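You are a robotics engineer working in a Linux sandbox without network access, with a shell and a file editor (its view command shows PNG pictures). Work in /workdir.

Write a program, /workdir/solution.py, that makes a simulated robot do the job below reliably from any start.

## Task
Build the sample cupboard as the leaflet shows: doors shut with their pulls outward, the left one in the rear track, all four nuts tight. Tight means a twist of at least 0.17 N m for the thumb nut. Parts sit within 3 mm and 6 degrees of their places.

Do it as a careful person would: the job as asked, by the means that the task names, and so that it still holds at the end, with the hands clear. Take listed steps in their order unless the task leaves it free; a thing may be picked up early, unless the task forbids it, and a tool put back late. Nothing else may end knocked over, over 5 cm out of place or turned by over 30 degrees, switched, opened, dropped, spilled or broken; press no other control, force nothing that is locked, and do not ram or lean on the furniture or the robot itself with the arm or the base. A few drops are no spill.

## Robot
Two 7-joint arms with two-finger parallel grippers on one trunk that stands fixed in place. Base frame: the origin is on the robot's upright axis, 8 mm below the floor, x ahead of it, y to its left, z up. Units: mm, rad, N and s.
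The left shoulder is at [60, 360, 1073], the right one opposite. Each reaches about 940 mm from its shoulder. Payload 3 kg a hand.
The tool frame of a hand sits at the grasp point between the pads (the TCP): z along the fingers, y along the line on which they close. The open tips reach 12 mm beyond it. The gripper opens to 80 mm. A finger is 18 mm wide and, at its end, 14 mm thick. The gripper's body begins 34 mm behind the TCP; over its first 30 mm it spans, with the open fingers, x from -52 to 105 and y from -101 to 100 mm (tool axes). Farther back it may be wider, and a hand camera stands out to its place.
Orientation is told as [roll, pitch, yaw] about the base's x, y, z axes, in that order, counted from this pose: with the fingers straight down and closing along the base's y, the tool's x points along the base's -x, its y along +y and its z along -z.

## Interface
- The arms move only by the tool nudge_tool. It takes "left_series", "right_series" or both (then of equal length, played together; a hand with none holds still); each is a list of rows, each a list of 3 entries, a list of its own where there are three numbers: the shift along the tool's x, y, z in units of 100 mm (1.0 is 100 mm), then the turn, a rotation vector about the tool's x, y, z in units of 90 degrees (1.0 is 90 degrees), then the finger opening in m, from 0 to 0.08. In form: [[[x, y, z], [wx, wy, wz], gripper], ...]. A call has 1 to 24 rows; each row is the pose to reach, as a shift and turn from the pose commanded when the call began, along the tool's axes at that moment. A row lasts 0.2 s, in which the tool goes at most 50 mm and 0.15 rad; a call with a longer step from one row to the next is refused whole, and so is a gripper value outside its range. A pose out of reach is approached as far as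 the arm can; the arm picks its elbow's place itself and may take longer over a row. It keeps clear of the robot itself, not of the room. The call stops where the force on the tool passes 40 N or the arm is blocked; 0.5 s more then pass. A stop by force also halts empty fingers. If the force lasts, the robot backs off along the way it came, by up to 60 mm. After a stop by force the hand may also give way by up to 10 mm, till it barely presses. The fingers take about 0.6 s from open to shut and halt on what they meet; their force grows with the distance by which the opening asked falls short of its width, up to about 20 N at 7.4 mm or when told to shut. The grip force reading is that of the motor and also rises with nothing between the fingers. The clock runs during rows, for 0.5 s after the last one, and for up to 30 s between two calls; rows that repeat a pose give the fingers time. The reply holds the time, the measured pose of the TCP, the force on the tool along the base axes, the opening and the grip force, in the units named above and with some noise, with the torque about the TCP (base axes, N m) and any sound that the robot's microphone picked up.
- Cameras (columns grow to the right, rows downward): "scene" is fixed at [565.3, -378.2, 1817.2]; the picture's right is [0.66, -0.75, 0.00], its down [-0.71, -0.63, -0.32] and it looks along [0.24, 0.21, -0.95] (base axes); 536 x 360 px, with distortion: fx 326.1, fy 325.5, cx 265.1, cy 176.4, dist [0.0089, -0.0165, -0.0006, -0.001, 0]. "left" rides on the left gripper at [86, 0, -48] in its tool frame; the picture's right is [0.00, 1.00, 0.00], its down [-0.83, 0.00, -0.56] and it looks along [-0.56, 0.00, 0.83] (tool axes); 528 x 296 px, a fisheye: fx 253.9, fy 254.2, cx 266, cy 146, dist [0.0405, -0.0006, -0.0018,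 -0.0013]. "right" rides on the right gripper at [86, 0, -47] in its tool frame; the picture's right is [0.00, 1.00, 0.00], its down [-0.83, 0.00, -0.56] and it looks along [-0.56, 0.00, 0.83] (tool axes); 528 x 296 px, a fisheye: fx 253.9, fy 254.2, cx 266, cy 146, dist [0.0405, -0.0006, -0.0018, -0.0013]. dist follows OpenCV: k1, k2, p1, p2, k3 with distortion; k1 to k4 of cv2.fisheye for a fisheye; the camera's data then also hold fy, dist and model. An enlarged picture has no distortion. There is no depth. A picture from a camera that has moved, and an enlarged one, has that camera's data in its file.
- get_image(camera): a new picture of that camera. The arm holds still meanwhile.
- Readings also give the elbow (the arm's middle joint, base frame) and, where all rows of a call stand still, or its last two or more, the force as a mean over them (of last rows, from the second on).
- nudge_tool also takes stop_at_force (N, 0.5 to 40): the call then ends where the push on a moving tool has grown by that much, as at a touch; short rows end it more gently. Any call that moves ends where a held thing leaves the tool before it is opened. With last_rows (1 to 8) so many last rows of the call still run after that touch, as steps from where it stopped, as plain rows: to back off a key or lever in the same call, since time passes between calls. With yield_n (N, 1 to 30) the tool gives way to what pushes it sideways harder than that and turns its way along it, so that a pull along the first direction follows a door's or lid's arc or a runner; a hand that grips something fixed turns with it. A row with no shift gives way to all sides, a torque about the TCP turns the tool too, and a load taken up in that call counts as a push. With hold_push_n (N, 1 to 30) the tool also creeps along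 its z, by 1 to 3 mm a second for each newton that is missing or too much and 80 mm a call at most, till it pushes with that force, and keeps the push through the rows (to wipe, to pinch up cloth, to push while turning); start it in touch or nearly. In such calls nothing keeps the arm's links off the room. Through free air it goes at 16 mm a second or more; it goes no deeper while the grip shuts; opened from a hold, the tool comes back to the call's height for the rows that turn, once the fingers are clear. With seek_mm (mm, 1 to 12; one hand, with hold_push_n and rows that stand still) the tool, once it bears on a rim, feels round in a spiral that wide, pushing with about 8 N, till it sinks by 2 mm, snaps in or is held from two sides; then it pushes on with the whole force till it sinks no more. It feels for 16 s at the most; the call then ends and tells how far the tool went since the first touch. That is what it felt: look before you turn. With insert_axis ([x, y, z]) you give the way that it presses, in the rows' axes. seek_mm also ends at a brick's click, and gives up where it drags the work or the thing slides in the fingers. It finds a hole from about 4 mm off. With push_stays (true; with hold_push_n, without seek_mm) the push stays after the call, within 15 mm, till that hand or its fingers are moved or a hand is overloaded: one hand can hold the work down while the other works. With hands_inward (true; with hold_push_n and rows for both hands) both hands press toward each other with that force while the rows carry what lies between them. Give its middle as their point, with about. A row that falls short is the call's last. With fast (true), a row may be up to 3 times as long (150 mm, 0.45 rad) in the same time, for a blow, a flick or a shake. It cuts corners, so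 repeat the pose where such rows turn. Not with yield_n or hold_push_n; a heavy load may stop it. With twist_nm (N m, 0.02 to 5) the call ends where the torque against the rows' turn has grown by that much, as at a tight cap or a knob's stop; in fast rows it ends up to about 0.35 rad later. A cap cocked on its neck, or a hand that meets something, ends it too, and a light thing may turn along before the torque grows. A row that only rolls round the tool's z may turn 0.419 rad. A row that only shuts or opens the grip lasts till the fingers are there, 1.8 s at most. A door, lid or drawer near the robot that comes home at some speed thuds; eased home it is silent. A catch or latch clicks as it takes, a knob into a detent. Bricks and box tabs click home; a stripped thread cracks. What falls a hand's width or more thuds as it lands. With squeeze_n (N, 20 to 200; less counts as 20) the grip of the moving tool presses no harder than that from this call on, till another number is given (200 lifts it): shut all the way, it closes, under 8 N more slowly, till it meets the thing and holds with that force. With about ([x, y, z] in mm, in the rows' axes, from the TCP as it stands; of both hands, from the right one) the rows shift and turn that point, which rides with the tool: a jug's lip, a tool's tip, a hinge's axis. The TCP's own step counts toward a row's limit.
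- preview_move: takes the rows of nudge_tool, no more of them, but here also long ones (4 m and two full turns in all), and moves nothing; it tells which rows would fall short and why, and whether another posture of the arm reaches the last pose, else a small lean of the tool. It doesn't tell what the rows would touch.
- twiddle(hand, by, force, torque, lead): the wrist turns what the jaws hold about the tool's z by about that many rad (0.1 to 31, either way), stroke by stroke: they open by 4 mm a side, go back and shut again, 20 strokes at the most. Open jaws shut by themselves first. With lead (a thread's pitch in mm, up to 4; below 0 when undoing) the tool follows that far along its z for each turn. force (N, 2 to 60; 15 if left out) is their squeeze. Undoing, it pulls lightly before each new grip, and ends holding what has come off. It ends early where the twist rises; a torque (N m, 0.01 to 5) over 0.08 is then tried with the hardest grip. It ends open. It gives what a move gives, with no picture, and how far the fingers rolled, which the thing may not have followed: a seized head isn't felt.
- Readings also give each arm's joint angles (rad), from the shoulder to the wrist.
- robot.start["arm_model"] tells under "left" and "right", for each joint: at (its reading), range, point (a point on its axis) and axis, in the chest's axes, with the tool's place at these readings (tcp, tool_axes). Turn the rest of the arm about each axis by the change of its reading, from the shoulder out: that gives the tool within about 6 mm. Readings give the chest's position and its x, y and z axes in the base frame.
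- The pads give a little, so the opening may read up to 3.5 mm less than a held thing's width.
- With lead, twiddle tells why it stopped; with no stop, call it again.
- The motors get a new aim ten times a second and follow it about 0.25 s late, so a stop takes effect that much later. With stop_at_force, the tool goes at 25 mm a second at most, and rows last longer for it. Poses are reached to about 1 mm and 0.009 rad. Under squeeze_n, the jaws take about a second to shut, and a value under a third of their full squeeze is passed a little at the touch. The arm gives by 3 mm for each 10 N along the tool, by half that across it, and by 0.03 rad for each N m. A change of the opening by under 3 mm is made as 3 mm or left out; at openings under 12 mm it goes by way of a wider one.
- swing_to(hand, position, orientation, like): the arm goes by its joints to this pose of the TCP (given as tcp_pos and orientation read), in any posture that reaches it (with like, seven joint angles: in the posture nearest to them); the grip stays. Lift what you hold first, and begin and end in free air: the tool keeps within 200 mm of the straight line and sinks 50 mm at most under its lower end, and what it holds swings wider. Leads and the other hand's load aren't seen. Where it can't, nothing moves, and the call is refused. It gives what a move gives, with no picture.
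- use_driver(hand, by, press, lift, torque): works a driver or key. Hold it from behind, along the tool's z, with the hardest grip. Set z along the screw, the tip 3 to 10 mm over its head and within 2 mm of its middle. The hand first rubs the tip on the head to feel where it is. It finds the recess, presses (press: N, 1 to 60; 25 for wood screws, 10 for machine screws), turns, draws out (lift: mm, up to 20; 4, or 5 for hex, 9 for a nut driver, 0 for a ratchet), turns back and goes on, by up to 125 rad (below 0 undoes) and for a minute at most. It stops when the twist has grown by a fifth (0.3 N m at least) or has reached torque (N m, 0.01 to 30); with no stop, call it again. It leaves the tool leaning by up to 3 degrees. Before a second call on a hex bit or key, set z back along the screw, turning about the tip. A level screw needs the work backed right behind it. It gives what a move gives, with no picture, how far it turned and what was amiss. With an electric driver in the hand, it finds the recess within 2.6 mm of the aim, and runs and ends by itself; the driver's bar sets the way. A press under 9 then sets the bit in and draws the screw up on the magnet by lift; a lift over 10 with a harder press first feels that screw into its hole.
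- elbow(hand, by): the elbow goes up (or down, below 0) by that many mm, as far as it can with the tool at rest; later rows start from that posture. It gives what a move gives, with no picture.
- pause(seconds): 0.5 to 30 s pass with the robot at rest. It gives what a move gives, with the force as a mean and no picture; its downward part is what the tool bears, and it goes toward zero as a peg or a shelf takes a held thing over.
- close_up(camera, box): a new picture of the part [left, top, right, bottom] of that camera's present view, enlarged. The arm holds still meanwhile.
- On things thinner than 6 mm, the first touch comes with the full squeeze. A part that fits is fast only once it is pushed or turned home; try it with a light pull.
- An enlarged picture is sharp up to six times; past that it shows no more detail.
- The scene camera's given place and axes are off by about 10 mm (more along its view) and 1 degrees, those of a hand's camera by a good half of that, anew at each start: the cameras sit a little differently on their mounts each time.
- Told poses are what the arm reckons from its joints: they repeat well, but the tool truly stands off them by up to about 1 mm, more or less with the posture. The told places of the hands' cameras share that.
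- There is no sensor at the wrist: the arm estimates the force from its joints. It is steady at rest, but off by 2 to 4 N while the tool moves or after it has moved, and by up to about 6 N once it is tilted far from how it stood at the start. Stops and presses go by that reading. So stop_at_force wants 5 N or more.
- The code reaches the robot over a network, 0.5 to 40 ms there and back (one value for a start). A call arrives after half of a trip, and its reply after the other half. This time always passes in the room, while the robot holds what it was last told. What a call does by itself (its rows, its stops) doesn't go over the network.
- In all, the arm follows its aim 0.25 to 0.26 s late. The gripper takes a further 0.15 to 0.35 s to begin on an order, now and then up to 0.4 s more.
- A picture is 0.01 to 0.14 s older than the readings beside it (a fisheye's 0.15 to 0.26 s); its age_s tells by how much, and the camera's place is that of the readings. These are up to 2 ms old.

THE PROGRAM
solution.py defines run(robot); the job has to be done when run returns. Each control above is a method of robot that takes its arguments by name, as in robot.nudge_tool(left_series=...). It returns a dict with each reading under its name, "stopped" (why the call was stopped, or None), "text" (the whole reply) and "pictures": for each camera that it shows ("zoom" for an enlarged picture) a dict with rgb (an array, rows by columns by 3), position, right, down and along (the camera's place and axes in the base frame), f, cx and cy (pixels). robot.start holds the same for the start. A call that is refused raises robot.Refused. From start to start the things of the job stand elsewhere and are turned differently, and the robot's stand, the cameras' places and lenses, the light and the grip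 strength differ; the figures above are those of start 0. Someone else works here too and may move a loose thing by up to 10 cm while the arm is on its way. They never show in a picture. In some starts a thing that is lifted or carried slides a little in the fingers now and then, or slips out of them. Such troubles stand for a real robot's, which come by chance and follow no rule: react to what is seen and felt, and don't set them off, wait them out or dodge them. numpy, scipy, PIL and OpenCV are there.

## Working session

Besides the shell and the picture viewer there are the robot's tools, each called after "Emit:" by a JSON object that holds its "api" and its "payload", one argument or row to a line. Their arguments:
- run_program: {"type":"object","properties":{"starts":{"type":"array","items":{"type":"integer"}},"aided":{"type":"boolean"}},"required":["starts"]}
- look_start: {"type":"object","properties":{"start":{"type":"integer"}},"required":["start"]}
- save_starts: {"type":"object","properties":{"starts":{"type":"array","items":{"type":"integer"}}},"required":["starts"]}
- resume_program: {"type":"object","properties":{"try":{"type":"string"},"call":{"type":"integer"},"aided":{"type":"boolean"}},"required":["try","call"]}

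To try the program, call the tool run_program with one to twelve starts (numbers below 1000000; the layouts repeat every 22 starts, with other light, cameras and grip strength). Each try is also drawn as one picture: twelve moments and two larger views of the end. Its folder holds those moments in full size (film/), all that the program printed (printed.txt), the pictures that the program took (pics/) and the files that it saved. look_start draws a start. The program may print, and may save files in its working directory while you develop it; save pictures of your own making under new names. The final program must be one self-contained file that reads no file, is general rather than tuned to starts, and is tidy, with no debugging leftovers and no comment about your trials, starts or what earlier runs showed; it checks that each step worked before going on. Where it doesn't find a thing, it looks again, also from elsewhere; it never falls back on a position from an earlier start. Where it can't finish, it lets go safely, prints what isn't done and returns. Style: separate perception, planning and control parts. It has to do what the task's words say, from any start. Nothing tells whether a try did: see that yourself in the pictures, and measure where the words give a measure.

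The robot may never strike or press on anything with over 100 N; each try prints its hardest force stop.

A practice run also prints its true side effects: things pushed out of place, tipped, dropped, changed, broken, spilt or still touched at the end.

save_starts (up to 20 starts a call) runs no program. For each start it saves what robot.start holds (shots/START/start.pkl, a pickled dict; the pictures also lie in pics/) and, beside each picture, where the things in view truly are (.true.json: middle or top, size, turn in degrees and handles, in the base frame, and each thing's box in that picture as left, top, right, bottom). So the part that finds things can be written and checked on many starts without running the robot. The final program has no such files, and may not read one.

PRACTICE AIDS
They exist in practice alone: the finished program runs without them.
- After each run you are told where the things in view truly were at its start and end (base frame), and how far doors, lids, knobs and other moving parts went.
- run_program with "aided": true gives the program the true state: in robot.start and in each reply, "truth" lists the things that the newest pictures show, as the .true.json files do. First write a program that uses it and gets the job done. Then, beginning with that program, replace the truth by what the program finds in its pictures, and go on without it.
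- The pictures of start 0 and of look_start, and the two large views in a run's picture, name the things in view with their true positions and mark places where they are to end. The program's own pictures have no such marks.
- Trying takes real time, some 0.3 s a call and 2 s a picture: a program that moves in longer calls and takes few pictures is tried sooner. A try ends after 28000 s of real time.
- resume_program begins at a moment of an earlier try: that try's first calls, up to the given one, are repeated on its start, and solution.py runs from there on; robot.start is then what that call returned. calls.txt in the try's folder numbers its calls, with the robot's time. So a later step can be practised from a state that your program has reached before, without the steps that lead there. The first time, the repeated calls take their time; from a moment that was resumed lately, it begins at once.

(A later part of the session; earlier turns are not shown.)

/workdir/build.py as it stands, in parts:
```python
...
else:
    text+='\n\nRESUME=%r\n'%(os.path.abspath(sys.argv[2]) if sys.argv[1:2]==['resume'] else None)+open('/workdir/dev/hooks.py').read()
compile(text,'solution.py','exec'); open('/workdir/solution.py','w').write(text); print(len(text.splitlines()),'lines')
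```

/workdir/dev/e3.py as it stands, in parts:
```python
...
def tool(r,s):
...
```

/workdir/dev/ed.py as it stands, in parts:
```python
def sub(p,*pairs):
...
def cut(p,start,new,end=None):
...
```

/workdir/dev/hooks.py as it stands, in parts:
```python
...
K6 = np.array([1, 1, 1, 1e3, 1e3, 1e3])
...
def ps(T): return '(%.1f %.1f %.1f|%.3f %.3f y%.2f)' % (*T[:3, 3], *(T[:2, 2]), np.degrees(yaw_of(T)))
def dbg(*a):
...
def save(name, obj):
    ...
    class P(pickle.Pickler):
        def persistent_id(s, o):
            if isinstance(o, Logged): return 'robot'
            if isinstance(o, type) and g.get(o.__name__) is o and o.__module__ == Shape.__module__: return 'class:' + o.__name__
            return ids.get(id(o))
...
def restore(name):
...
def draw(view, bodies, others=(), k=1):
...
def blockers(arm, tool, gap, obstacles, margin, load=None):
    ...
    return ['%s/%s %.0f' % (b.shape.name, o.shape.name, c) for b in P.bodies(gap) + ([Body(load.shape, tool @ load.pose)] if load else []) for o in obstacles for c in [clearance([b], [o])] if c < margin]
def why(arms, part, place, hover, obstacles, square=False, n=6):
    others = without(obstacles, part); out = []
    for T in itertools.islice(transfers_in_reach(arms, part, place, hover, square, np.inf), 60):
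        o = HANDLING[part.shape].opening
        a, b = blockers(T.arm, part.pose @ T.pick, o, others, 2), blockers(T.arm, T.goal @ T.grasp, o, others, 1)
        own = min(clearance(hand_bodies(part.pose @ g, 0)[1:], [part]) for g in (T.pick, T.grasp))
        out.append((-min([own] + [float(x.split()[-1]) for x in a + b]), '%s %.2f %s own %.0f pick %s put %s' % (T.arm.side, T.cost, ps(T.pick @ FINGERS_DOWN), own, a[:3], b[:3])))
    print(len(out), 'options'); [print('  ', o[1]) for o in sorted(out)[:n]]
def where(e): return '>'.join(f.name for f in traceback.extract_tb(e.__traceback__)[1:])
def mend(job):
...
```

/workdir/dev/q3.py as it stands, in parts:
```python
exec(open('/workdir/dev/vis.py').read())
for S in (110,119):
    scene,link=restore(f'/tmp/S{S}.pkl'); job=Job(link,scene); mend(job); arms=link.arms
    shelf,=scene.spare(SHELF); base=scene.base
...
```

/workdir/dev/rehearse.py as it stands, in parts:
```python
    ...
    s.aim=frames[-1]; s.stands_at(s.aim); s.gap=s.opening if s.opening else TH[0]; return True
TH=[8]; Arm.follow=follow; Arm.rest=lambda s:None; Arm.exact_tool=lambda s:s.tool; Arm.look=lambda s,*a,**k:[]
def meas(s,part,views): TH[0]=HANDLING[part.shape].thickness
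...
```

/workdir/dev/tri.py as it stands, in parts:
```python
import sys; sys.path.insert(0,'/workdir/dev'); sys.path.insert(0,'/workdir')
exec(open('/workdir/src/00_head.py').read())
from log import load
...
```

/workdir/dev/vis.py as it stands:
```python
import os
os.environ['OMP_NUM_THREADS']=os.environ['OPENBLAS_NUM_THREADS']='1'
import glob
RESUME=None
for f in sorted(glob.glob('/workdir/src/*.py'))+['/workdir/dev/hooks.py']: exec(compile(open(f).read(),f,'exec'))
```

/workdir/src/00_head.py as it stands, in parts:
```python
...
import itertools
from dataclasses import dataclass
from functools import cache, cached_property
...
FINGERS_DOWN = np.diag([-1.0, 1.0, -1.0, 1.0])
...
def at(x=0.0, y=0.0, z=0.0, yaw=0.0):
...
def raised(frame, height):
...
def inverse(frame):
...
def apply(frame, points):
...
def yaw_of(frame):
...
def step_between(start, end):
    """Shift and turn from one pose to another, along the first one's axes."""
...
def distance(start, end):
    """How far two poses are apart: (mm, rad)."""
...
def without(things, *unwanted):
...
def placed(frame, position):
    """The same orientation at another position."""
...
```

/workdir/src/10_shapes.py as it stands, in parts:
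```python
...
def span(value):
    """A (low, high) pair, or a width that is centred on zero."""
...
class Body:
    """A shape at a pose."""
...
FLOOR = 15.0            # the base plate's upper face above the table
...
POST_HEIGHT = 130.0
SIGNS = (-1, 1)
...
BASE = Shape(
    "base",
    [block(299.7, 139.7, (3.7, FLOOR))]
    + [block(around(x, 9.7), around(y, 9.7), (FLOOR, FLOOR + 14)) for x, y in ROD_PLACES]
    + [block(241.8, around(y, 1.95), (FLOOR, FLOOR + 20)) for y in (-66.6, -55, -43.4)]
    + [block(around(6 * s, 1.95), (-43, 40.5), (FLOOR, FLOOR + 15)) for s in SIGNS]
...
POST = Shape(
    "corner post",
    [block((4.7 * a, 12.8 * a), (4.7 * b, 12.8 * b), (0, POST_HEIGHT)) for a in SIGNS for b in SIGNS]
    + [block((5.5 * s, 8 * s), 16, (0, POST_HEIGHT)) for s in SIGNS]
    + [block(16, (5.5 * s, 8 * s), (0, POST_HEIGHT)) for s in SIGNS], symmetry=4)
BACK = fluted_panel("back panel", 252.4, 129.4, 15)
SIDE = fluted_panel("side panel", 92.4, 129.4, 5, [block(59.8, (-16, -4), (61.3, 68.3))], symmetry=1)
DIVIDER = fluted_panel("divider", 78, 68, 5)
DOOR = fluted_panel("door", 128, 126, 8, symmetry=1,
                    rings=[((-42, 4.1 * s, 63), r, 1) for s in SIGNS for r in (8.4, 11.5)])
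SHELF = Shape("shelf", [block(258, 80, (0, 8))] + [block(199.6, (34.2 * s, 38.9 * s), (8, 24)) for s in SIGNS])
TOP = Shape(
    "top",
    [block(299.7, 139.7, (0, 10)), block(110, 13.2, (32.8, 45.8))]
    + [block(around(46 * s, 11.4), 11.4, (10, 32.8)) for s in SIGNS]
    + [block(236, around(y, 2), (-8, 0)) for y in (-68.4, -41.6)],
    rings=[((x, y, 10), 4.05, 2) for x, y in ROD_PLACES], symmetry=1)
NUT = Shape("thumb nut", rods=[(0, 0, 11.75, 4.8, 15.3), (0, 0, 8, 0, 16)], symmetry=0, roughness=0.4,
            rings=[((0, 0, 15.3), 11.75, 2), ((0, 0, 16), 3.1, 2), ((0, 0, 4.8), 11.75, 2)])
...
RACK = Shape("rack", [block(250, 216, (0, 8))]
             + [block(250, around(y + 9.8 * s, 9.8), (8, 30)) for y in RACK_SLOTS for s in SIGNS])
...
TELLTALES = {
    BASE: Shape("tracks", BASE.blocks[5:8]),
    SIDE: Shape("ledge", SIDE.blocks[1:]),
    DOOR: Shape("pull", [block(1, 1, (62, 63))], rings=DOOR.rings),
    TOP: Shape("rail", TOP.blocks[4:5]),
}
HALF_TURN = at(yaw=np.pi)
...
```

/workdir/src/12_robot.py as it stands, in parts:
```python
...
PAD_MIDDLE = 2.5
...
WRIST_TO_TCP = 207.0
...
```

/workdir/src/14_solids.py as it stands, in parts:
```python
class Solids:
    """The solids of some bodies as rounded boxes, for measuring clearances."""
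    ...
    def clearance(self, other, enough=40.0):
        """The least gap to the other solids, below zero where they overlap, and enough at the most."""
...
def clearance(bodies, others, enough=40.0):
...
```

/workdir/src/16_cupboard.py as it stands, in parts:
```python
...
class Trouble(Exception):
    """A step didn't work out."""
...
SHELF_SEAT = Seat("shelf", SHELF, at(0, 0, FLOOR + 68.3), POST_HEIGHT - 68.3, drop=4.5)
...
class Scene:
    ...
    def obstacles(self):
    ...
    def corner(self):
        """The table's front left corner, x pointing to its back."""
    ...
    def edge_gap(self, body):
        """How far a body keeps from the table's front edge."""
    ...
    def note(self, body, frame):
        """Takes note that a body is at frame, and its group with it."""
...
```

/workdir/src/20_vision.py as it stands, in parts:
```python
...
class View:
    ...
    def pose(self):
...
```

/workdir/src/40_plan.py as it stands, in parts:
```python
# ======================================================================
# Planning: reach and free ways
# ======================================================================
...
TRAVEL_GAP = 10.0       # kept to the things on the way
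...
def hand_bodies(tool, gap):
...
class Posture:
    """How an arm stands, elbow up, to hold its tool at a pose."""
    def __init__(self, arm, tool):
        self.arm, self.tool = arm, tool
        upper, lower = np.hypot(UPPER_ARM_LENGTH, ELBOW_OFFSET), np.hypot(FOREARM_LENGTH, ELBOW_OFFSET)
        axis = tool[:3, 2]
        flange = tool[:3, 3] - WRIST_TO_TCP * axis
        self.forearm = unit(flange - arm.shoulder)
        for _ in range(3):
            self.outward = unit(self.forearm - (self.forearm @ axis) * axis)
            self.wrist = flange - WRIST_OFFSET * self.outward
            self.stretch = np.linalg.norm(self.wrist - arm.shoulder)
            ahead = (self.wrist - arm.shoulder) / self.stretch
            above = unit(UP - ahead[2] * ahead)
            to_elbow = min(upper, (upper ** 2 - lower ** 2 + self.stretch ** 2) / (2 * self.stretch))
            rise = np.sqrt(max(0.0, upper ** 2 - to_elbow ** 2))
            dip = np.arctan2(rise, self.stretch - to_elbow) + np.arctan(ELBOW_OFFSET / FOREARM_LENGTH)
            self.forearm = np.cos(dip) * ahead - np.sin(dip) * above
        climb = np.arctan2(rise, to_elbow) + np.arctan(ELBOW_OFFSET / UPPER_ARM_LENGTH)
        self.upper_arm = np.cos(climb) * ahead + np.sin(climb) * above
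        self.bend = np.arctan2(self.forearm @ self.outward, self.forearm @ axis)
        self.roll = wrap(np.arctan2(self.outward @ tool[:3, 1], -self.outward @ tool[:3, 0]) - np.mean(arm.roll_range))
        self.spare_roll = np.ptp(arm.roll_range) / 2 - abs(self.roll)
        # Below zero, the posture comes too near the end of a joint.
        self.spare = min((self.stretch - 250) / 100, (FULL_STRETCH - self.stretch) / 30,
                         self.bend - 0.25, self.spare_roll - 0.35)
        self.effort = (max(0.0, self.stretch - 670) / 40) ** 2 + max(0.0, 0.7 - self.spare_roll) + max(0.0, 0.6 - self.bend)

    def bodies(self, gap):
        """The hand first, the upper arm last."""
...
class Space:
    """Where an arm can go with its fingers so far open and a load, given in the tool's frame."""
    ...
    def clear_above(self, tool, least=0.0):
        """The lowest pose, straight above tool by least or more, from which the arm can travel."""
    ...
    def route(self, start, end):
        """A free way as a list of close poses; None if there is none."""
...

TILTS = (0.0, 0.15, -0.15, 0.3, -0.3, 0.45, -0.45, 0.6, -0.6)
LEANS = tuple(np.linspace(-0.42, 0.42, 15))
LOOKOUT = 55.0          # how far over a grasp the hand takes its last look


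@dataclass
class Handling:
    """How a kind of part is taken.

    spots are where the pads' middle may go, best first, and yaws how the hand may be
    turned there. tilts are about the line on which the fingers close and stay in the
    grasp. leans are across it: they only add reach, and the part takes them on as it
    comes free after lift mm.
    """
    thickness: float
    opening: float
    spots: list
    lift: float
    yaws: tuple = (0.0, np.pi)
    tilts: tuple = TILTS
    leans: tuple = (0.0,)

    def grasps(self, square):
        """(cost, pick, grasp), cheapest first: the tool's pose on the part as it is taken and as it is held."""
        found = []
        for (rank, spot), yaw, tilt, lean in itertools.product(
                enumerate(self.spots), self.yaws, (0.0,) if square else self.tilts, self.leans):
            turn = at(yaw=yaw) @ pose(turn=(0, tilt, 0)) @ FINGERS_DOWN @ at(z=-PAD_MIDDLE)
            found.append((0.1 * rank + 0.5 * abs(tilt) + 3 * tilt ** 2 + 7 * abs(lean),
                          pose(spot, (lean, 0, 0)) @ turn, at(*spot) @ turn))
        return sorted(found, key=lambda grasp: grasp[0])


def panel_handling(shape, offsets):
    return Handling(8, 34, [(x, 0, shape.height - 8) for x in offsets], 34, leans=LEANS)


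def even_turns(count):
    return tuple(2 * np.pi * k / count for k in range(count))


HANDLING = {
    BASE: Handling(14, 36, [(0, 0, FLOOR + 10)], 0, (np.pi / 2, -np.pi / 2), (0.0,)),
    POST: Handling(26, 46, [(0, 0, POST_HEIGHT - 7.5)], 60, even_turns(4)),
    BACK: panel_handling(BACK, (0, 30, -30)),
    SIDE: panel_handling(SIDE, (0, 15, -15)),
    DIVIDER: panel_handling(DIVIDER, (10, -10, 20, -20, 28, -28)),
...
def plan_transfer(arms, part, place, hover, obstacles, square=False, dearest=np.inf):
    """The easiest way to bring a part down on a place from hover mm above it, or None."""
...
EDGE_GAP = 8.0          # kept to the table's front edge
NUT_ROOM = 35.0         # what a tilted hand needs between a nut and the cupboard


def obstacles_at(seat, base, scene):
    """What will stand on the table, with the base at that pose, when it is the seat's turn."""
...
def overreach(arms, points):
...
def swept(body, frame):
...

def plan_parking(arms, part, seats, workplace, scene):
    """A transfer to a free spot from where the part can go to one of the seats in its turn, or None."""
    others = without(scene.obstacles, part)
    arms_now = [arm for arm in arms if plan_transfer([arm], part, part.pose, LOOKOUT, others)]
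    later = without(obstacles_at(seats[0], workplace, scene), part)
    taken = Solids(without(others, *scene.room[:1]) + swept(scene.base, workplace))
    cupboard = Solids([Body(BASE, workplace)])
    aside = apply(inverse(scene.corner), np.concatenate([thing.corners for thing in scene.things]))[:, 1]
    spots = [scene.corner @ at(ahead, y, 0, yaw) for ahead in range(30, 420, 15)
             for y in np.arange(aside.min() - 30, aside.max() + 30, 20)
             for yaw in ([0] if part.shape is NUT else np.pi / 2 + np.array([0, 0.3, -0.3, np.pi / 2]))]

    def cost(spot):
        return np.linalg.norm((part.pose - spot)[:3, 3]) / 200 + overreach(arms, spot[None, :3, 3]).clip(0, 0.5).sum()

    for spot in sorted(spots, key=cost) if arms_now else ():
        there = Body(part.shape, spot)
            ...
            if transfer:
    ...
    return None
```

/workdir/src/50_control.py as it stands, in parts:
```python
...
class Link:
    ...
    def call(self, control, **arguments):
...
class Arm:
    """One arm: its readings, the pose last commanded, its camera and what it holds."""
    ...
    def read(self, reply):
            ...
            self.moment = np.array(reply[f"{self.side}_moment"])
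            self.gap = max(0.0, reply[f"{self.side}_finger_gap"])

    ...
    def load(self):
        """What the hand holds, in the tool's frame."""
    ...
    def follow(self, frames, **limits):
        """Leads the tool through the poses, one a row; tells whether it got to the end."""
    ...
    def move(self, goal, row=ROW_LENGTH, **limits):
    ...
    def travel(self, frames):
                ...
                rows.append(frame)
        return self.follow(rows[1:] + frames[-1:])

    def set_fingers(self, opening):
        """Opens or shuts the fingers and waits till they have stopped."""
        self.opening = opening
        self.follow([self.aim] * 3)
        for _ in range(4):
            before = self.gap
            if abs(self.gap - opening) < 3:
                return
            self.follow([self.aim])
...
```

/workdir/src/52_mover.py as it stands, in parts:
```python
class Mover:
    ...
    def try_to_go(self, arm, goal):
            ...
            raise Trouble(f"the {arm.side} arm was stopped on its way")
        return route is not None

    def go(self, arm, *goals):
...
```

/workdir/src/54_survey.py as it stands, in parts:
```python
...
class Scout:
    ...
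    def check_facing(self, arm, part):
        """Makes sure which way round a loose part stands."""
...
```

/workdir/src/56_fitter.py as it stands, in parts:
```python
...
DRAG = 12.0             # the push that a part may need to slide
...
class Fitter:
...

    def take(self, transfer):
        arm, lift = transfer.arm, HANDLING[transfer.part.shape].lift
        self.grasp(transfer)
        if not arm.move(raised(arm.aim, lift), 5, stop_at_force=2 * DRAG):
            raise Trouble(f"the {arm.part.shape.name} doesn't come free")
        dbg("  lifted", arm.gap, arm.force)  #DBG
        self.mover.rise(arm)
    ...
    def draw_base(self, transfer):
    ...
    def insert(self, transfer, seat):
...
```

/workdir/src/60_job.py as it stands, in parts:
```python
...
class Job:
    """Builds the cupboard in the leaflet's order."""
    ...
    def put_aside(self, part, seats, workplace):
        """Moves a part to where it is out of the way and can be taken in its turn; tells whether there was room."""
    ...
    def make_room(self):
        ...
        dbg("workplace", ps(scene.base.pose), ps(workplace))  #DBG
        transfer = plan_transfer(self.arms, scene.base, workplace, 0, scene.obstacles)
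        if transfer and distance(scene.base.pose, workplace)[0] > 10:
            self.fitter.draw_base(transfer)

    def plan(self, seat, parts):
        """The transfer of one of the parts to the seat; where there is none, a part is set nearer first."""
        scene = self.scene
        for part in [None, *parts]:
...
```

```bash
cd /workdir && cat > dev/q4.py <<'E'
exec(open('/workdir/dev/vis.py').read())
for S in (110,119):
    scene,link=restore(f'/tmp/S{S}.pkl'); job=Job(link,scene); mend(job); arms=link.arms
    shelf,=scene.spare(SHELF); base=scene.base
    scene.loose=without(scene.loose,*scene.spare(NUT))
    spare = scene.edge_gap(base) - EDGE_GAP
    frame=at(*-spare * scene.corner[:3, 0]) @ base.pose
    obs=without(obstacles_at(SHELF_SEAT,frame,scene),shelf)
    print(S,ps(frame),ps(shelf.pose))
    out=[]
    for cost,pick,grasp in HANDLING[SHELF].grasps(True):
        for arm in arms:
            if Posture(arm,shelf.pose@pick).spare>0.03:
                b=blockers(arm,shelf.pose@pick,24,obs,12)
                puts=[blockers(arm,raised(frame@SHELF_SEAT.pose,4.5)@t@grasp,24,obs,1) for t in (at(),HALF_TURN)]
                out.append((-min([12]+[float(x.split()[-1]) for x in b]),arm.side,ps(pick@FINGERS_DOWN),b,puts))
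    for o in sorted(out)[:10]: print('  ',*o)
E
python3 dev/q4.py
```

```text
110 (625.1 -77.2 748.0|0.000 0.000 y90.12) (906.1 -84.7 746.4|-0.002 -0.000 y-96.08)
   -8.0 right (70.0 -37.1 24.4|0.000 -0.238 y180.00) ['fingers/table 8'] [['posture 609 b0.84 r-0.02'], ['fingers/back panel -11', 'camera/base -16', 'camera/corner post 1']]
   -6.0 right (45.0 -37.2 24.4|0.000 -0.296 y180.00) ['fingers/table 6'] [['posture 597 b0.82 r0.01'], ['fingers/back panel -11', 'camera/base -16', 'camera/corner post 1']]
   -6.0 right (70.0 -37.2 24.4|0.000 -0.296 y180.00) ['fingers/table 6', 'wrist/base 7', 'wrist/corner post 12'] [['posture 609 b0.84 r-0.02'], ['fingers/back panel -11', 'camera/base -16', 'camera/corner post 1']]
   -5.0 right (20.0 -37.4 24.3|0.000 -0.352 y180.00) ['fingers/table 5'] [['posture 585 b0.79 r0.04'], ['fingers/back panel -11', 'camera/corner post 1']]
   -5.0 right (45.0 -37.4 24.3|0.000 -0.352 y180.00) ['fingers/table 5', 'wrist/base 11', 'wrist/corner post 11'] [['posture 597 b0.82 r0.01'], ['fingers/back panel -11', 'camera/base -16', 'camera/corner post 1']]
   -4.0 right (0.0 -37.5 24.3|0.000 -0.408 y180.00) ['fingers/table 4'] [['posture 577 b0.77 r0.07'], ['fingers/back panel -11']]
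   -4.0 right (20.0 -37.5 24.3|0.000 -0.408 y180.00) ['fingers/table 4'] [['posture 585 b0.79 r0.04'], ['fingers/back panel -11', 'camera/corner post 1']]
   -1.0 right (45.0 -37.5 24.3|0.000 -0.408 y180.00) ['fingers/table 4', 'wrist/base 2', 'wrist/corner post 1'] [['posture 597 b0.82 r0.01'], ['fingers/back panel -11', 'camera/base -16', 'camera/corner post 1']]
   4.0 right (70.0 -37.4 24.3|0.000 -0.352 y180.00) ['fingers/table 5', 'wrist/base -4', 'wrist/corner post 0'] [['posture 609 b0.84 r-0.02'], ['fingers/back panel -11', 'camera/base -16', 'camera/corner post 1']]
   14.0 right (70.0 -37.5 24.3|0.000 -0.408 y180.00) ['fingers/table 4', 'wrist/base -14', 'wrist/corner post -10', 'wrist/side panel 4'] [['posture 609 b0.84 r-0.02'], ['fingers/back panel -11', 'camera/base -16', 'camera/corner post 1']]
119 (655.6 -44.4 730.7|0.000 0.000 y-99.30) (903.8 -87.9 730.3|-0.000 0.000 y-94.30)
   -2.0 right (70.0 -37.1 24.4|0.000 -0.238 y180.00) ['fingers/table 9', 'wrist/base 4', 'wrist/back panel 2'] [['camera/base -16', 'camera/corner post 1'], ['posture 659 b0.95 r-0.19']]
   9.0 right (45.0 -37.2 24.4|0.000 -0.296 y180.00) ['fingers/table 7', 'wrist/base 1', 'wrist/corner post 8', 'wrist/back panel -9', 'forearm/back panel 3'] [['camera/base -16', 'camera/corner post 1'], ['posture 643 b0.90 r-0.16']]
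   9.0 right (70.0 -37.2 24.4|0.000 -0.296 y180.00) ['fingers/table 7', 'wrist/base -9', 'wrist/corner post 1', 'wrist/back panel -9', 'forearm/back panel 2'] [['camera/base -16', 'camera/corner post 1'], ['posture 659 b0.95 r-0.19']]
   16.0 right (20.0 -37.4 24.3|0.000 -0.352 y180.00) ['fingers/table 6', 'wrist/base 3', 'wrist/corner post 6', 'wrist/back panel -16', 'forearm/back panel -2'] [['camera/corner post 1'], ['posture 628 b0.86 r-0.13']]
   17.0 right (45.0 -37.4 24.3|0.000 -0.352 y180.00) ['fingers/table 6', 'wrist/base -10', 'wrist/corner post -3', 'wrist/back panel -17', 'wrist/side panel 9', 'forearm/back panel -3'] [['camera/base -16', 'camera/corner post 1'], ['posture 643 b0.90 r-0.16']]
   22.0 right (0.0 -37.5 24.3|0.000 -0.408 y180.00) ['fingers/table 5', 'wrist/base 9', 'wrist/corner post 8', 'wrist/back panel -22', 'forearm/back panel -1'] [[], ['posture 616 b0.83 r-0.11']]
   22.0 right (70.0 -37.4 24.3|0.000 -0.352 y180.00) ['fingers/table 6', 'wrist/base -22', 'wrist/corner post -9', 'wrist/back panel -17', 'wrist/side panel -1', 'forearm/back panel -4'] [['camera/base -16', 'camera/corner post 1'], ['posture 659 b0.95 r-0.19']]
   23.0 right (20.0 -37.5 24.3|0.000 -0.408 y180.00) ['fingers/table 5', 'wrist/base -7', 'wrist/corner post -3', 'wrist/back panel -23', 'wrist/side panel 10', 'forearm/back panel -2'] [['camera/corner post 1'], ['posture 628 b0.86 r-0.13']]
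   24.0 right (45.0 -37.5 24.3|0.000 -0.408 y180.00) ['fingers/table 5', 'wrist/base -22', 'wrist/corner post -13', 'wrist/back panel -24', 'wrist/side panel -3', 'forearm/back panel -4'] [['camera/base -16', 'camera/corner post 1'], ['posture 643 b0.90 r-0.16']]
   34.0 right (70.0 -37.5 24.3|0.000 -0.408 y180.00) ['fingers/table 5', 'wrist/base -34', 'wrist/corner post -19', 'wrist/back panel -24', 'wrist/side panel -14', 'forearm/back panel -6'] [['camera/base -16', 'camera/corner post 1'], ['posture 659 b0.95 r-0.19']]
```

```bash
cd /workdir && cat > /tmp/e.py <<'E'
exec(open('/workdir/dev/ed.py').read())
cut('40_plan.py','TILTS = (','''TILTS = (0.0, 0.15, -0.15, 0.3, -0.3, 0.45, -0.45, 0.6, -0.6)
LEANS = tuple(sorted(np.linspace(-0.44, 0.44, 23), key=abs))
LOOKOUT = 55.0          # how far over a grasp the hand takes its last look


@dataclass
class Handling:
    """How a kind of part is taken.

    spots are where the pads' middle may go, best first, and yaws how the hand may be
    turned there. tilts are about the line on which the fingers close and stay in the
    grasp. leans are across it: they only add reach, and the part takes them on as it
    comes free after lift mm.
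    """
    thickness: float
    opening: float
    spots: list
    lift: float
    yaws: tuple = (0.0, np.pi)
    tilts: tuple = TILTS
    leans: tuple = (0.0,)


def panel_handling(shape, offsets):
    return Handling(8, 34, [(x, 0, shape.height - 8) for x in offsets], 34, leans=LEANS)


def even_turns(count):
    return tuple(2 * np.pi * k / count for k in range(count))


HANDLING = {
    BASE: Handling(14, 36, [(0, 0, FLOOR + 10)], 0, (np.pi / 2, -np.pi / 2), (0.0,)),
    POST: Handling(26, 46, [(0, 0, POST_HEIGHT - 7.5)], 60, even_turns(4)),
    BACK: panel_handling(BACK, (0, 30, -30)),
    SIDE: panel_handling(SIDE, (0, 15, -15)),
    DIVIDER: panel_handling(DIVIDER, (10, -10, 20, -20, 28, -28)),
    DOOR: panel_handling(DOOR, (0, 20, -20)),
    SHELF: Handling(5, 24, [(x, 36.5 * s, 22) for x in (0, 20, -20, 45, -45, 70, -70) for s in SIGNS], 40,
                    tilts=TILTS[:3], leans=LEANS),
    TOP: Handling(14, 44, [(0, 0, 39.3)], 30),
    NUT: Handling(24, 42, [(0, 0, 11.5), (0, 0, 13.5)], 30, even_turns(16)),
}


@dataclass
class Transfer:
    """How an arm takes a part to a goal; grasp and pick are the tool's poses on it, as held and as taken."""
    arm: object
    grasp: np.ndarray
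    cost: float
    part: Body = None
    pick: np.ndarray = None
    goal: np.ndarray = None


@cache
def grasps_of(shape, square):
    """(grasp, cost) for each way to hold a shape with the palm clear of it; square ones have no tilt."""
    handling, found = HANDLING[shape], []
    for (rank, spot), yaw, tilt in itertools.product(enumerate(handling.spots), handling.yaws, handling.tilts):
        grasp = at(*spot, yaw=yaw) @ pose(turn=(0, tilt, 0)) @ FINGERS_DOWN @ at(z=-PAD_MIDDLE)
        if not (square and tilt) and clearance(hand_bodies(grasp, 0)[1:], [Body(shape, at())]) > 4:
            found.append((grasp, 0.1 * rank + 0.5 * abs(tilt) + 3 * tilt ** 2))
    return found


def cheapest_first(transfers):
    return sorted(transfers, key=lambda transfer: transfer.cost)


class Site:
    """How the arms can take up and set down a kind of part among some obstacles."""

    def __init__(self, arms, shape, obstacles):
        self.shape, self.handling, self.obstacles = shape, HANDLING[shape], obstacles
        self.spaces = {arm: Space(arm, obstacles, self.handling.opening) for arm in arms}
        self.known = {}

    def all_transfers(self, square=False):
        return cheapest_first(Transfer(arm, *grasp) for grasp in grasps_of(self.shape, square) for arm in self.spaces)

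    def effort(self, arm, tool, height, margin):
        """What it takes to come down on a pose from that height; infinite where it can't be done."""
        key = (arm, np.int32(np.round(100 * tool)).tobytes(), height)
        if key not in self.known:
            strain = 0.0
            for level in (0, height, 15, 35):
                strain = strain if strain == np.inf else max(strain, self.spaces[arm].strain(raised(tool, level), margin))
            if strain < np.inf:
                posture, crossing = Posture(arm, tool), max(0.0, -arm.sign * tool[1, 3]) / 250
                room = Solids(posture.bodies(0)[1:5]).clearance(self.spaces[arm].obstacles, TRAVEL_GAP)
                strain += 0.02 * abs(posture.roll) + crossing ** 2 + 0.04 * (TRAVEL_GAP - room)
            self.known[key] = strain
        return self.known[key]

    def taking(self, transfers, part):
        """Those of the transfers that can begin at this part, each with the least lean that reaches it."""
        for transfer in transfers:
            pads = transfer.grasp @ at(z=PAD_MIDDLE)
            picks = (pads @ pose(turn=(lean, 0, 0)) @ at(z=-PAD_MIDDLE) for lean in self.handling.leans)
            pick = next((pick for pick in picks if Posture(transfer.arm, part.pose @ pick).spare > 0.1), None)
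            effort = np.inf if pick is None else self.effort(transfer.arm, part.pose @ pick, LOOKOUT, 2.0)
            if effort < np.inf:
                yield replace(transfer, part=part, pick=pick,
                              cost=transfer.cost + effort + 5 * distance(pick, transfer.grasp)[1])

    def putting(self, transfers, place, hover):
        """Those of the transfers that can end at this place, however the part's symmetry lets it be turned."""
        goals = [place @ at(yaw=yaw) for yaw in even_turns(self.shape.symmetry or 8)]
        for transfer in transfers:
            for goal in goals:
                put = goal @ transfer.grasp
                effort = self.effort(transfer.arm, put, hover, 1.0)
                if effort < np.inf and Posture(transfer.arm, raised(put, hover)).spare > 0.1:
                    yield replace(transfer, goal=goal, cost=transfer.cost + effort)

    def first_with_route(self, transfers, hover):
        """The cheapest of the transfers for which the laden arm has a free way, or None."""
        for transfer in cheapest_first(transfers)[:12]:
            laden = Space(transfer.arm, without(self.obstacles, transfer.part), self.handling.thickness,
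                          Body(self.shape, inverse(transfer.grasp)))
            ends = [laden.clear_above(transfer.part.pose @ transfer.pick, self.handling.lift),
                    laden.clear_above(transfer.goal @ transfer.grasp, hover)]
            if all(end is not None for end in ends) and laden.route(*ends) is not None:
                return transfer
        return None


def seatings(site, seat, base):
    """The transfers that can end in a seat on a base at that pose, with no part chosen yet."""
    place = raised(base @ seat.pose, seat.drop)
    found = cheapest_first(site.putting(site.all_transfers(seat.shape is NUT), place, seat.hover - seat.drop))
    return list({(transfer.arm, id(transfer.grasp)): transfer for transfer in found[::-1]}.values())[::-1]


def plan_fittings(arms, seats, parts, base, obstacles):
    """For each seat on a base at that pose, the easiest transfer of one of the parts, or None."""
    site = Site(arms, seats[0].shape, obstacles)
    sources = {part: Site(arms, part.shape, without(obstacles, part)) for part in parts}
    plans = {}
    for seat in seats:
        ends = seatings(site, seat, base)
        plans[seat] = site.first_with_route([transfer for part in parts for transfer in sources[part].taking(ends, part)],
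                                            seat.hover - seat.drop)
    return plans


def plan_dragging(arms, scene, workplace):
    """The easiest way to draw the bare base to the workplace, or None."""
    site = Site(arms, BASE, without(scene.obstacles, scene.base))
    return next(iter(cheapest_first(site.putting(site.taking(site.all_transfers(), scene.base), workplace, 0))), None)


''','# ======================================================================\n# Planning: where to look')
cut('40_plan.py','def plan_parking','''def free_spots(scene, part, workplace):
    """Poses on the table where a part is clear of all things, and of the base on its way to the workplace."""
    racks = [Body(RACK, rack.pose @ at(y=-RACK_PLAY / 2)) for rack in scene.fixtures if rack.shape is RACK]
    taken = Solids(without(scene.obstacles, part, scene.room[0]) + swept(scene.base, workplace) + racks)
    cupboard, room = Solids([Body(BASE, workplace)]), 55
    aside = apply(inverse(scene.corner), np.concatenate([thing.corners for thing in scene.things]))[:, 1]
    for ahead, y, yaw in itertools.product(range(24, 420, 12), np.arange(aside.min() - 30, aside.max() + 30, 20),
                                           [0] if part.shape is NUT else (0, 0.25, -0.25, np.pi / 2)):
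        there = Body(part.shape, at(*apply(scene.corner, (ahead, y, 0)), yaw=yaw_of(workplace) + yaw))
        if (scene.edge_gap(there) > -EDGE_GAP and Solids([there]).clearance(cupboard, room) >= room
                and Solids([there]).clearance(taken, 12) >= 12):
            yield there.pose


def plan_parking(arms, part, seats, workplace, scene):
    """A transfer to a free spot from where the part can go to one of the seats in its turn, or None."""
    now = Site(arms, part.shape, without(scene.obstacles, part))
    later = Site(arms, part.shape, without(obstacles_at(seats[0], workplace, scene), part))
    starts = cheapest_first(now.taking(now.all_transfers(), part))
    ends = cheapest_first(end for seat in seats for end in seatings(later, seat, workplace))
    spots = [spot for spot in free_spots(scene, part, workplace) if overreach(arms, spot[None, :3, 3]).min() < 4
             ] if starts and ends else []
    spots.sort(key=lambda spot: distance(part.pose, spot)[0] / 200 + overreach(arms, spot[None, :3, 3]).clip(0, 0.5).sum())
    for dearest, spot in itertools.product((1.0, np.inf), spots):
        if any(end.cost < dearest for end in later.taking(ends, Body(part.shape, spot))):
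            transfers = itertools.islice(now.putting(starts, spot, LOOKOUT), 60)
            transfer = now.first_with_route([t for t in transfers if t.cost < starts[0].cost + dearest], LOOKOUT)
            if transfer:
                return transfer
    return None


''')
sub('40_plan.py','''NUT_ROOM = 35.0         # what a tilted hand needs between a nut and the cupboard
''','''NUT_ROOM = 35.0         # what a tilted hand needs between a nut and the cupboard
RACK_PLAY = 40.0        # how far the rack may be drawn nearer to reach its last panel
''')
sub('00_head.py','import dataclass','import dataclass, replace')
sub('60_job.py','plan_transfer(self.arms, scene.base, workplace, 0, scene.obstacles)','plan_dragging(self.arms, scene, workplace)',
'''            self.fitter.draw_base(transfer)
''','''            self.fitter.draw_base(transfer)
        shelves, base = scene.spare(SHELF), scene.base.pose
        if not plan_fittings(self.arms, [SHELF_SEAT], shelves, base, obstacles_at(SHELF_SEAT, base, scene))[SHELF_SEAT]:
            self.put_aside(shelves[0], [SHELF_SEAT], base)
''')
cut('60_job.py','    def plan(self','''    def plan(self, seats, parts):
        """The seat that is hardest to fill, and the transfer to it; if need be, a part is set nearer first."""
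        scene = self.scene
        for part in [None, *parts]:
            if part is None or self.put_aside(part, seats, scene.base.pose):
                plans = plan_fittings(self.arms, seats, parts, scene.base.pose, scene.obstacles)
                if any(plans.values()):
                    return max((plan for plan in plans.items() if plan[1]), key=lambda plan: plan[1].cost)
        raise Trouble(f"no arm can bring the {seats[0].name} to its place")

    def fit_one(self, seats):
        seat, transfer = self.plan(seats, self.scene.spare(seats[0].shape))
        dbg("==", seat.name)  #DBG
        if seat.shape in TELLTALES:
            self.scout.check_facing(transfer.arm, transfer.part)
            seat, transfer = self.plan(seats, [transfer.part])
        self.fitter.insert(transfer, seat)

''','    def persist')
sub('56_fitter.py','''        self.grasp(transfer)
        if not arm.move(raised(arm.aim, lift)''','''        self.grasp(transfer)
        if transfer.part.shape is not SHELF:
            self.straighten(arm, step_between(transfer.pick, transfer.grasp)[3])
        if not arm.move(raised(arm.aim, lift)''','''    def take(self, transfer):''','''    def straighten(self, arm, lean):
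        """Takes the lean out of a hand that holds a far panel, which draws the rack a little nearer."""
        angle = np.clip(lean, *span(2 * RACK_PLAY / WRIST_TO_TCP))
        if abs(angle) > 0.01:
            goal = arm.aim @ at(z=-WRIST_TO_TCP) @ pose(turn=(angle, 0, 0)) @ at(z=WRIST_TO_TCP)
            goal = raised(goal, (arm.aim - goal)[2, 3])
            self.scene.note(arm.part, placed(arm.part.pose, (goal @ arm.hold)[:3, 3]))
            arm.move(goal, 4, stop_at_force=2 * DRAG)

    def take(self, transfer):''')
sub('50_control.py','''            self.gap = max(''','''            self.elbow = np.array(reply[f"{self.side}_elbow"])
            self.gap = max(''','''        return self.follow(rows[1:] + frames[-1:])
''','''        return self.follow(rows[1:] + frames[-1:])

    def raise_elbow(self):
        """Brings an elbow that has drifted sideways back up to where the plans expect it."""
        planned = Posture(self, self.tool).elbow
        if np.linalg.norm(self.elbow - planned) > 40:
            before = self.elbow - planned  #DBG
            self.link.call("elbow", hand=self.side, by=max(0.0, planned[2] - self.elbow[2]) + 5)
            dbg("  elbow", self.side, before, self.elbow - planned, step_between(self.aim, self.tool) * K6)  #DBG
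''')
sub('40_plan.py','''        self.bend = np''','''        self.elbow = arm.shoulder + to_elbow * ahead + rise * above
        self.bend = np''','self.spare_roll - 0.35','self.spare_roll - 0.2')
sub('52_mover.py','''        return route is not None
''','''        if route:
            arm.raise_elbow()
        return route is not None
''')
s=open('/workdir/dev/hooks.py').read(); i=s.index('def why('); j=s.index('def where')
s=s[:i]+'''def why(arms, part, place, obstacles, square=False, n=6):
    others = without(obstacles, part); out = []; o = HANDLING[part.shape].opening
    for T in Site(arms, part.shape, others).all_transfers(square):
        for yaw in even_turns(part.shape.symmetry or 2):
            a, b = blockers(T.arm, part.pose @ T.grasp, o, others, 2), blockers(T.arm, place @ at(yaw=yaw) @ T.grasp, o, others, 1)
            out.append((-min([9] + [-50 if x.startswith('posture') else float(x.split()[-1]) for x in a + b]), '%s %.2f %s pick %s put %s' % (T.arm.side, T.cost, ps(T.grasp @ FINGERS_DOWN), a[:3], b[:3])))
    print(len(out), 'options'); [print('  ', o[1]) for o in sorted(out)[:n]]
'''+s[j:]; open('/workdir/dev/hooks.py','w').write(s)
s=open('/workdir/dev/rehearse.py').read().replace("Arm.rest=lambda s:None;","Arm.rest=Arm.raise_elbow=lambda s:None;"); open('/workdir/dev/rehearse.py','w').write(s)
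E
python3 /tmp/e.py; python3 dev/rehearse.py runs/011_start122/job_0303.pkl;  python3 build.py resume runs/011_start122/job_0303.pkl; (bash dev/all.sh > /tmp/all.txt 2>&1 &)
```

```text
runs/011_start122/job_0303.pkl [0s] side:l0.9 side:l0.2 divi:l0.5 shel:r1.8 shel:r2.5 door:l0.2 door:l0.2 top:r0.2 thum:r0.1 thum:r0.1 thum:r0.5 thum:r0.2 thum:r0.7 thum:r0.2 | 19 s cpu, 475 s robot
2249 lines
```

Emit:
{"api": "resume_program", "payload": {
  "try": "011_start122",
  "call": 303,
  "aided": true
}}

```text
start 122: the program ran to its end; ended at 762 s after 210 calls; force stops 0; side effects: none; picture: runs/013_start122/film.png
truly, at the start (base frame, mm): cupboard base middle [721.0, -90.0, 815.0], turned -100.0 degrees; corner post middle [598.0, -340.0, 807.0], turned -88.0 degrees; corner post middle [658.0, -337.0, 807.0], turned -88.0 degrees; corner post middle [718.0, -335.0, 807.0], turned -88.0 degrees; corner post middle [778.0, -332.0, 807.0], turned -88.0 degrees; back panel middle [848.0, 212.0, 804.0], turned -106.0 degrees; side panel middle [701.0, 172.0, 804.0], turned -106.0 degrees; sliding door middle [747.0, 306.0, 802.0], turned -106.0 degrees; side panel middle [761.0, 154.0, 804.0], turned -106.0 degrees; sliding door middle [806.0, 289.0, 802.0], turned -106.0 degrees; divider panel middle [661.0, 236.0, 773.0], turned -106.0 degrees; lipped shelf middle [864.0, -71.0, 742.0], turned -102.0 degrees; cupboard top middle [663.0, -515.0, 763.0], turned 162.0 degrees; thumb nut middle [625.0, 34.0, 738.0], turned -117.0 degrees; thumb nut middle [591.0, -27.0, 738.0], turned 56.0 degrees; thumb nut middle [606.0, -84.0, 738.0], turned 177.0 degrees
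truly, at the end (base frame, mm): cupboard base middle [614.0, -65.0, 815.0], turned -104.0 degrees; corner post middle [634.0, -210.0, 811.0], turned -106.0 degrees; corner post middle [528.0, -183.0, 811.0], turned -105.0 degrees; corner post middle [702.0, 52.0, 811.0], turned -104.0 degrees; corner post middle [595.0, 79.0, 811.0], turned -105.0 degrees; back panel middle [668.0, -80.0, 811.0], turned -104.0 degrees; sliding door middle [770.0, 298.0, 802.0], turned -107.0 degrees; side panel middle [647.0, 59.0, 811.0], turned -14.0 degrees; sliding door middle [829.0, 280.0, 802.0], turned -107.0 degrees; divider panel middle [614.0, -65.0, 781.0], turned 165.0 degrees; lipped shelf middle [862.0, -81.0, 742.0], turned -105.0 degrees; cupboard top middle [663.0, -515.0, 763.0], turned 162.0 degrees; thumb nut middle [802.0, -231.0, 738.0], turned 94.0 degrees; thumb nut middle [559.0, -273.0, 738.0], turned 43.0 degrees; thumb nut middle [730.0, -397.0, 738.0], turned -60.0 degrees; thumb nut middle [519.0, -293.0, 738.0], turned 146.0 degrees
ring the {seats[0].name} to its place")
<run_path>.Trouble: no arm can bring the shelf to its place
```

```bash
cd /workdir && grep '^\[' runs/013_start122/dbg.txt | cut -c1-150 | sed -E 's/ +/ /g; s/ c[0-9]+\]/]/'; cat /tmp/all.txt
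```

```text
[0 0s] == right side panel
[2 461s] elbow right [ 6.25 244.56 -59.6 ] [-6.75 31.66 0.3 ] [ 0.74 -1.01 0.6 -2. -2. 2. ]
[3 464s] station left 75 3.0 23
[5 465s] measured side panel 0.37 [ 1.11 9.61 -0.38 16.61 2.7 -0.52]
[5 465s] TROUBLE the side panel isn't where it was fit_one>check_facing>measure
[10 471s] station left 0 1.6 22
[14 478s] elbow left [ 8.49 42.91 -4.8 ] [ 8.49 42.91 -4.8 ] [ 1.27 -0.58 -0.57 -3. 3. -1.59]
[14 478s] station left 255 1.9 21
[16 480s] found rack (760.7 239.8 729.1|0.001 0.006 y-106.34) (785.9 229.5 729.1|0.001 0.006 y-107.23)
[16 480s] found divider (661.5 236.6 739.8|0.000 -0.001 y-106.33) (686.7 227.8 739.9|0.000 -0.001 y-107.23)
[16 480s] found side panel (705.8 171.2 740.0|0.002 0.000 y-106.56) (732.2 161.1 740.0|0.002 -0.000 y-108.42)
[16 480s] found side panel (764.6 154.0 739.7|-0.000 -0.000 y-108.99) (792.0 142.6 739.8|0.001 -0.001 y-106.63)
[16 480s] found door (746.1 307.5 739.5|0.002 0.000 y-106.40) (773.5 297.3 739.2|0.003 0.000 y-106.86)
[16 480s] found door (807.3 290.0 739.0|-0.001 -0.000 y-106.04) (832.2 279.9 739.6|-0.000 -0.001 y-106.10)
[16 480s] == right side panel
[18 487s] station left 75 2.9 23
[20 488s] measured side panel 0.63 [-2.08 2.82 -1.61 10.43 5.65 32.37]
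[20 488s] facing side panel 1 (735.5 162.2 738.4|-0.010 -0.003 y-106.56)
[24 500s] elbow left [ 13.6 61.01 -14.1 ] [ 2.7 12.91 -0.1 ] [ 0.5 -1.28 -0.49 0. 0. -6.61]
[24 500s] station left 195 2.2 22
[26 501s] measured side panel 0.87 [ -0.53 -5.05 1.47 -47.23 3.52 -9.41]
[26 501s] facing side panel 5 (730.8 164.1 739.8|0.035 -0.020 y-107.10)
[26 501s] take side panel left 0.9 (0.4 0.0 123.9|0.149 0.000 y0.00)
[28 504s] elbow right [ -2.66 -63.23 -3.46] [ -1.76 -13.23 -0.66] [ 1.44 -0.61 0.9 -2. -2. -0. ]
[31 508s] measured side panel 0.85 [ 1.82 -6.41 -0.72 -40.32 -7.65 6.91]
[35 514s] gripped 8.0 [-0.5 -0.1 1.5]
[36 516s] lifted 8.0 [ 1.5 -0.4 0.3]
[40 525s] elbow right [ 11.63 -88.78 -10.7 ] [ 8.63 -77.88 -7.8 ] [ 0.81 0.46 -0.12 0.41 0. 1.34]
[40 525s] station right 45 1.5 7
[45 531s] elbow right [ 4.93 40.76 -5.72] [ 0.13 10.76 -0.42] [ 0.7 0.85 -0.29 0.71 -0. 2.29]
[45 531s] station right 120 1.3 6
[49 532s] base 0.79 [ 0.16 0.2 -0.51 0.52 0.03 -0.59]
[49 532s] adjusted 0.9 0.82 [ 0.18 -0.15 0.4 0.07 0.65 0.51]
[49 532s] held [ 1.74 0.81 0.97 2.78 -0.34 -1.14]
[56 539s] aligned 2.37 [-2.19 -0.91 0.54 1.25 0.6 5.36] [ 0.1 -1.4 -0.4]
[57 541s] enter [0 0] False 0.7 [0.7 0. 2. ] [0.26 0.12 0.14]
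[61 544s] aligned 0.36 [-0.36 -0.05 -0.56 1.2 0.63 4.88] [ 1.3 -1.8 -0.2]
[62 546s] enter [0. 0.8] True -4.4 [-1.4 0.6 0.6] [0.19 0. 0.3 ]
[64 554s] sunk 2.3 [-0.7 -0.5 1.4] [0.07 0.08 0.17]
[65 556s] seated 1.0 [-0.1 -0.1 2.7] [0.04 0.01 0.15]
[67 558s] == left side panel
[69 563s] elbow right [-16.54 76.07 -6.15] [-16.54 76.07 -6.15] [ 0.84 -0.71 0.2 -2. -2. 2. ]
[70 567s] station left 255 2.5 15
[72 568s] measured side panel 0.77 [ 2.27 1.6 -1.29 -60.93 -0.4 -31.5 ]
[72 568s] facing side panel 8 (785.5 145.0 738.5|0.060 -0.017 y-106.65)
[73 571s] station left 0 1.6 14
[75 572s] measured side panel 0.78 [ -0.58 -1.85 0.53 -11.36 1.16 -1.26]
[75 572s] facing side panel 20 (783.9 146.1 739.2|0.070 -0.021 y-106.72)
[75 572s] take side panel left 0.6 (0.0 0.0 123.9|0.000 0.000 y0.00)
[78 576s] measured side panel 0.85 [-0.38 -0.55 -0.09 -6.85 1.1 1.05]
[82 582s] gripped 7.4 [-1.5 -1.1 0.6]
[83 584s] lifted 7.4 [-2.3 -0.3 -0.7]
[87 592s] elbow right [-44.2 80.01 -12.42] [-6.2 9.11 -0.52] [ 0.63 -1.01 0.43 -1.76 1.99 7.27]
[87 592s] station right 30 1.5 8
[91 597s] station right 105 1.8 7
[95 598s] base 0.8 [ 0.24 -0.18 -0.47 -0.85 -0.95 -0.69]
[95 598s] adjusted 0.8 0.82 [-0.25 0.13 0.43 -0.54 0.05 0.31]
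[95 598s] held [ 1.65 0.23 -0.61 0.12 -10.92 1.18]
[102 606s] aligned 0.92 [ 0.83 -0.38 1.31 1.03 -1.23 -4.16] [-1. -0.4 0.7]
[103 608s] enter [0 0] True -2.8 [0.4 0. 0.5] [ 0.21 -0.14 0.01]
[110 613s] aligned 1.57 [ 1.41 -0.69 0.9 1.37 -1.08 -4.46] [-0.7 0.1 -0.7]
[111 615s] enter [0. 0.8] True -2.8 [-0.8 2.3 1.8] [-0.12 -0.11 0.19]
[118 620s] aligned 1.44 [ 0.66 -1. 1.65 8.82 3.17 -4.42] [-2.9 3.1 0.2]
[119 622s] enter [ 0. -0.8] True -3.6 [ 1.6 -1.7 0.6] [-0.01 -0.03 0.03]
[121 630s] sunk 2.8 [-1.4 -1. 0.6] [ 0.09 -0.19 0.12]
[122 631s] seated 0.5 [-2.6 0.2 5.5] [ 0.19 -0.22 0.13]
[124 634s] == divider
[124 634s] take divider left 0.44 (10.0 0.0 62.5|0.000 0.000 y180.00)
[127 643s] elbow left [-18.63 -76.69 -12.22] [ -3.63 -16.49 -0.52] [-0.76 -1. -2.12 -2.58 -4.23 5.88]
[129 644s] measured divider 0.81 [ 2.07 2.42 -0.59 0.94 -0.37 12.33]
[133 651s] gripped 7.4 [-1.5 -0.2 1.8]
[134 652s] lifted 7.4 [0.2 0.1 1.3]
[138 662s] elbow right [ 16.74 -57.95 -5.67] [ 2.84 -16.95 -0.67] [ 0.83 0.81 -0.19 -1.64 -2. 1.14]
[138 662s] station right 60 1.3 8
[142 666s] station right 135 1.6 7
[146 667s] base 0.76 [-0.02 -0.01 -0.29 -0.29 -0.21 -0.65]
[146 667s] adjusted 0.76 0.79 [ 0.04 0.28 -0.14 -0.86 0.14 -1.21]
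[146 667s] held [ 0.38 -0.57 -2.14 -4.26 -2.15 0.13]
[154 679s] aligned 0.68 [-0.26 -0.63 0.82 -8.96 -3.16 -2.91] [-0.4 -0.5 1.6]
[155 682s] enter [0 0] True -3.5 [-0.1 -0.6 -0.7] [ 0.18 -0.08 0.13]
[156 683s] sunk 2.1 [ 0.8 -0.7 1.1] [0.28 0.13 0.18]
[157 684s] seated 0.8 [ 0.4 -0.4 0.9] [0.19 0.07 0.14]
[159 687s] aside (865.3 -70.8 728.9|-0.002 -0.001 y-101.74) (862.0 -80.7 730.7|0.000 0.000 y-104.61)
[159 687s] take shelf right 1.83 (70.4 -36.5 24.5|0.149 -0.000 y180.00)
[163 699s] measured shelf 0.78 [ 0.73 -0.71 1.16 7.61 2.2 -0.42]
[167 705s] gripped 4.6 [-0.3 -0.5 0.9]
[168 707s] lifted 4.6 [-0.5 -2. -2.4]
[174 714s] TROUBLE no arm can bring the shelf to its place fit_one>plan
[178 718s] aside (862.0 -80.7 730.7|0.000 0.000 y-104.61) (862.0 -80.7 730.7|0.000 0.000 y-104.61)
[178 718s] take shelf right 1.57 (70.4 -36.5 24.5|0.149 -0.000 y180.00)
[181 723s] measured shelf 0.78 [ 0.37 0.31 -0.46 -10.06 -2.41 -1.41]
[185 729s] gripped 4.6 [-0.2 -0.7 0.2]
[186 731s] lifted 4.6 [ 1. -2.6 -1.2]
[192 738s] TROUBLE no arm can bring the shelf to its place fit_one>plan
[196 742s] aside (862.0 -80.7 730.7|0.000 0.000 y-104.61) (862.0 -80.7 730.7|0.000 0.000 y-104.61)
[196 742s] take shelf right 1.57 (70.4 -36.5 24.5|0.149 -0.000 y180.00)
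[199 747s] measured shelf 0.81 [-0.56 0.66 -0.83 8.18 3.53 -1.5 ]
[203 753s] gripped 4.6 [ 0.9 -2.9 0.1]
[204 755s] lifted 4.6 [-1.5 -1.2 -2.3]
[210 762s] TROUBLE no arm can bring the shelf to its place fit_one>plan
[210 762s] Traceback (most recent call last):
[210 762s] end
```

```bash
cd /workdir && cat > dev/q5.py <<'E'
exec(open('/workdir/dev/vis.py').read())
job=restore('runs/013_start122/job_0159.pkl')['job']; scene=job.scene; arms=job.arms
shelf,=scene.spare(SHELF); obs=without(scene.obstacles,shelf)
site=Site(arms,SHELF,obs); ends=seatings(site,SHELF_SEAT,scene.base.pose)
print(ps(scene.base.pose),ps(shelf.pose))
for e in ends: print(e.arm.side,ps(e.grasp@FINGERS_DOWN),round(e.cost,2),blockers(e.arm,shelf.pose@e.grasp,24,obs,5))
for t in site.taking(ends,shelf):
    laden=Space(t.arm,obs,5,Body(SHELF,inverse(t.grasp)))
    E=[laden.clear_above(shelf.pose@t.pick,40),laden.clear_above(t.goal@t.grasp,SHELF_SEAT.hover)]
    print(t.arm.side,ps(t.pick@FINGERS_DOWN),t.cost,[e is not None and ps(e) for e in E],all(e is not None for e in E) and laden.route(*E) is not None)
ims=[]
for n in (20,26,72,75):
    D=restore('runs/013_start122/facing_%04d.pkl'%n); ims.append(draw(D['views'][0],[D['part']],without(D['scene'].things,D['part'])))
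cv2.imwrite('/tmp/b.png',np.vstack([np.hstack(ims[:2]),np.hstack(ims[2:])]))
import json
for S in range(22):
    T=json.load(open(glob.glob(f'shots/{S}/**/*scene*.true.json',recursive=True)[0]))
    T=T if isinstance(T,list) else T.get('things',T)
    if S==0: print(T[0])
    k=[k for k in T[0] if 'turn' in k or 'yaw' in k][0]
    print(S,[int(t[k]) for t in T if t['name'] in('back panel','side panel','sliding door','cupboard top')],end='; ')
E
python3 dev/q5.py; cat /tmp/all.txt
```

```text
(614.7 -65.4 731.0|0.001 -0.000 y-104.61) (865.3 -70.8 728.9|-0.002 -0.001 y-101.74)
{'name': 'cupboard base', 'centre': [741.0, -80.0, 832.0], 'size': [300.0, 140.0, 169.0], 'yaw': 90.0, 'tilt': 0, 'foot_top_z': [748.0, 917.0], 'box': [182, 127, 280, 228]}
0 [-94, -94, -94, -94, -94, 179]; 1 [-94, -94, -94, -94, -94, 157]; 2 [-79, -79, -79, -79, -79, -177]; 3 [-82, -82, -82, -82, -82, 176]; 4 [-103, -103, -103, -103, -103, 173]; 5 [-88, -88, -88, -88, -88, 170]; 6 [-86, -86, -86, -86, -86, -165]; 7 [-62, -62, -62, -62, -62, -173]; 8 [-95, -95, -95, -95, -95, -177]; 9 [-86, -86, -86, -86, -86, -178]; 10 [-74, -74, -74, -74, -74, -161]; 11 [-69, -69, -69, -69, -69, -157]; 12 [-106, -106, -106, -106, -106, 162]; 13 [-95, -95, -95, -95, -95, 165]; 14 [-89, -89, -89, -89, -89, -151]; 15 [-118, -118, -118, -118, -118, 174]; 16 [-112, -112, -112, -112, -112, -175]; 17 [-86, -86, -86, -86, -86, -159]; 18 [-78, -78, -78, -78, -78, 179]; 19 [-98, -98, -98, -98, -98, 179]; 20 [-96, -96, -96, -96, -96, 154]; 21 [-85, -85, -85, -85, -85, -169]; 
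```

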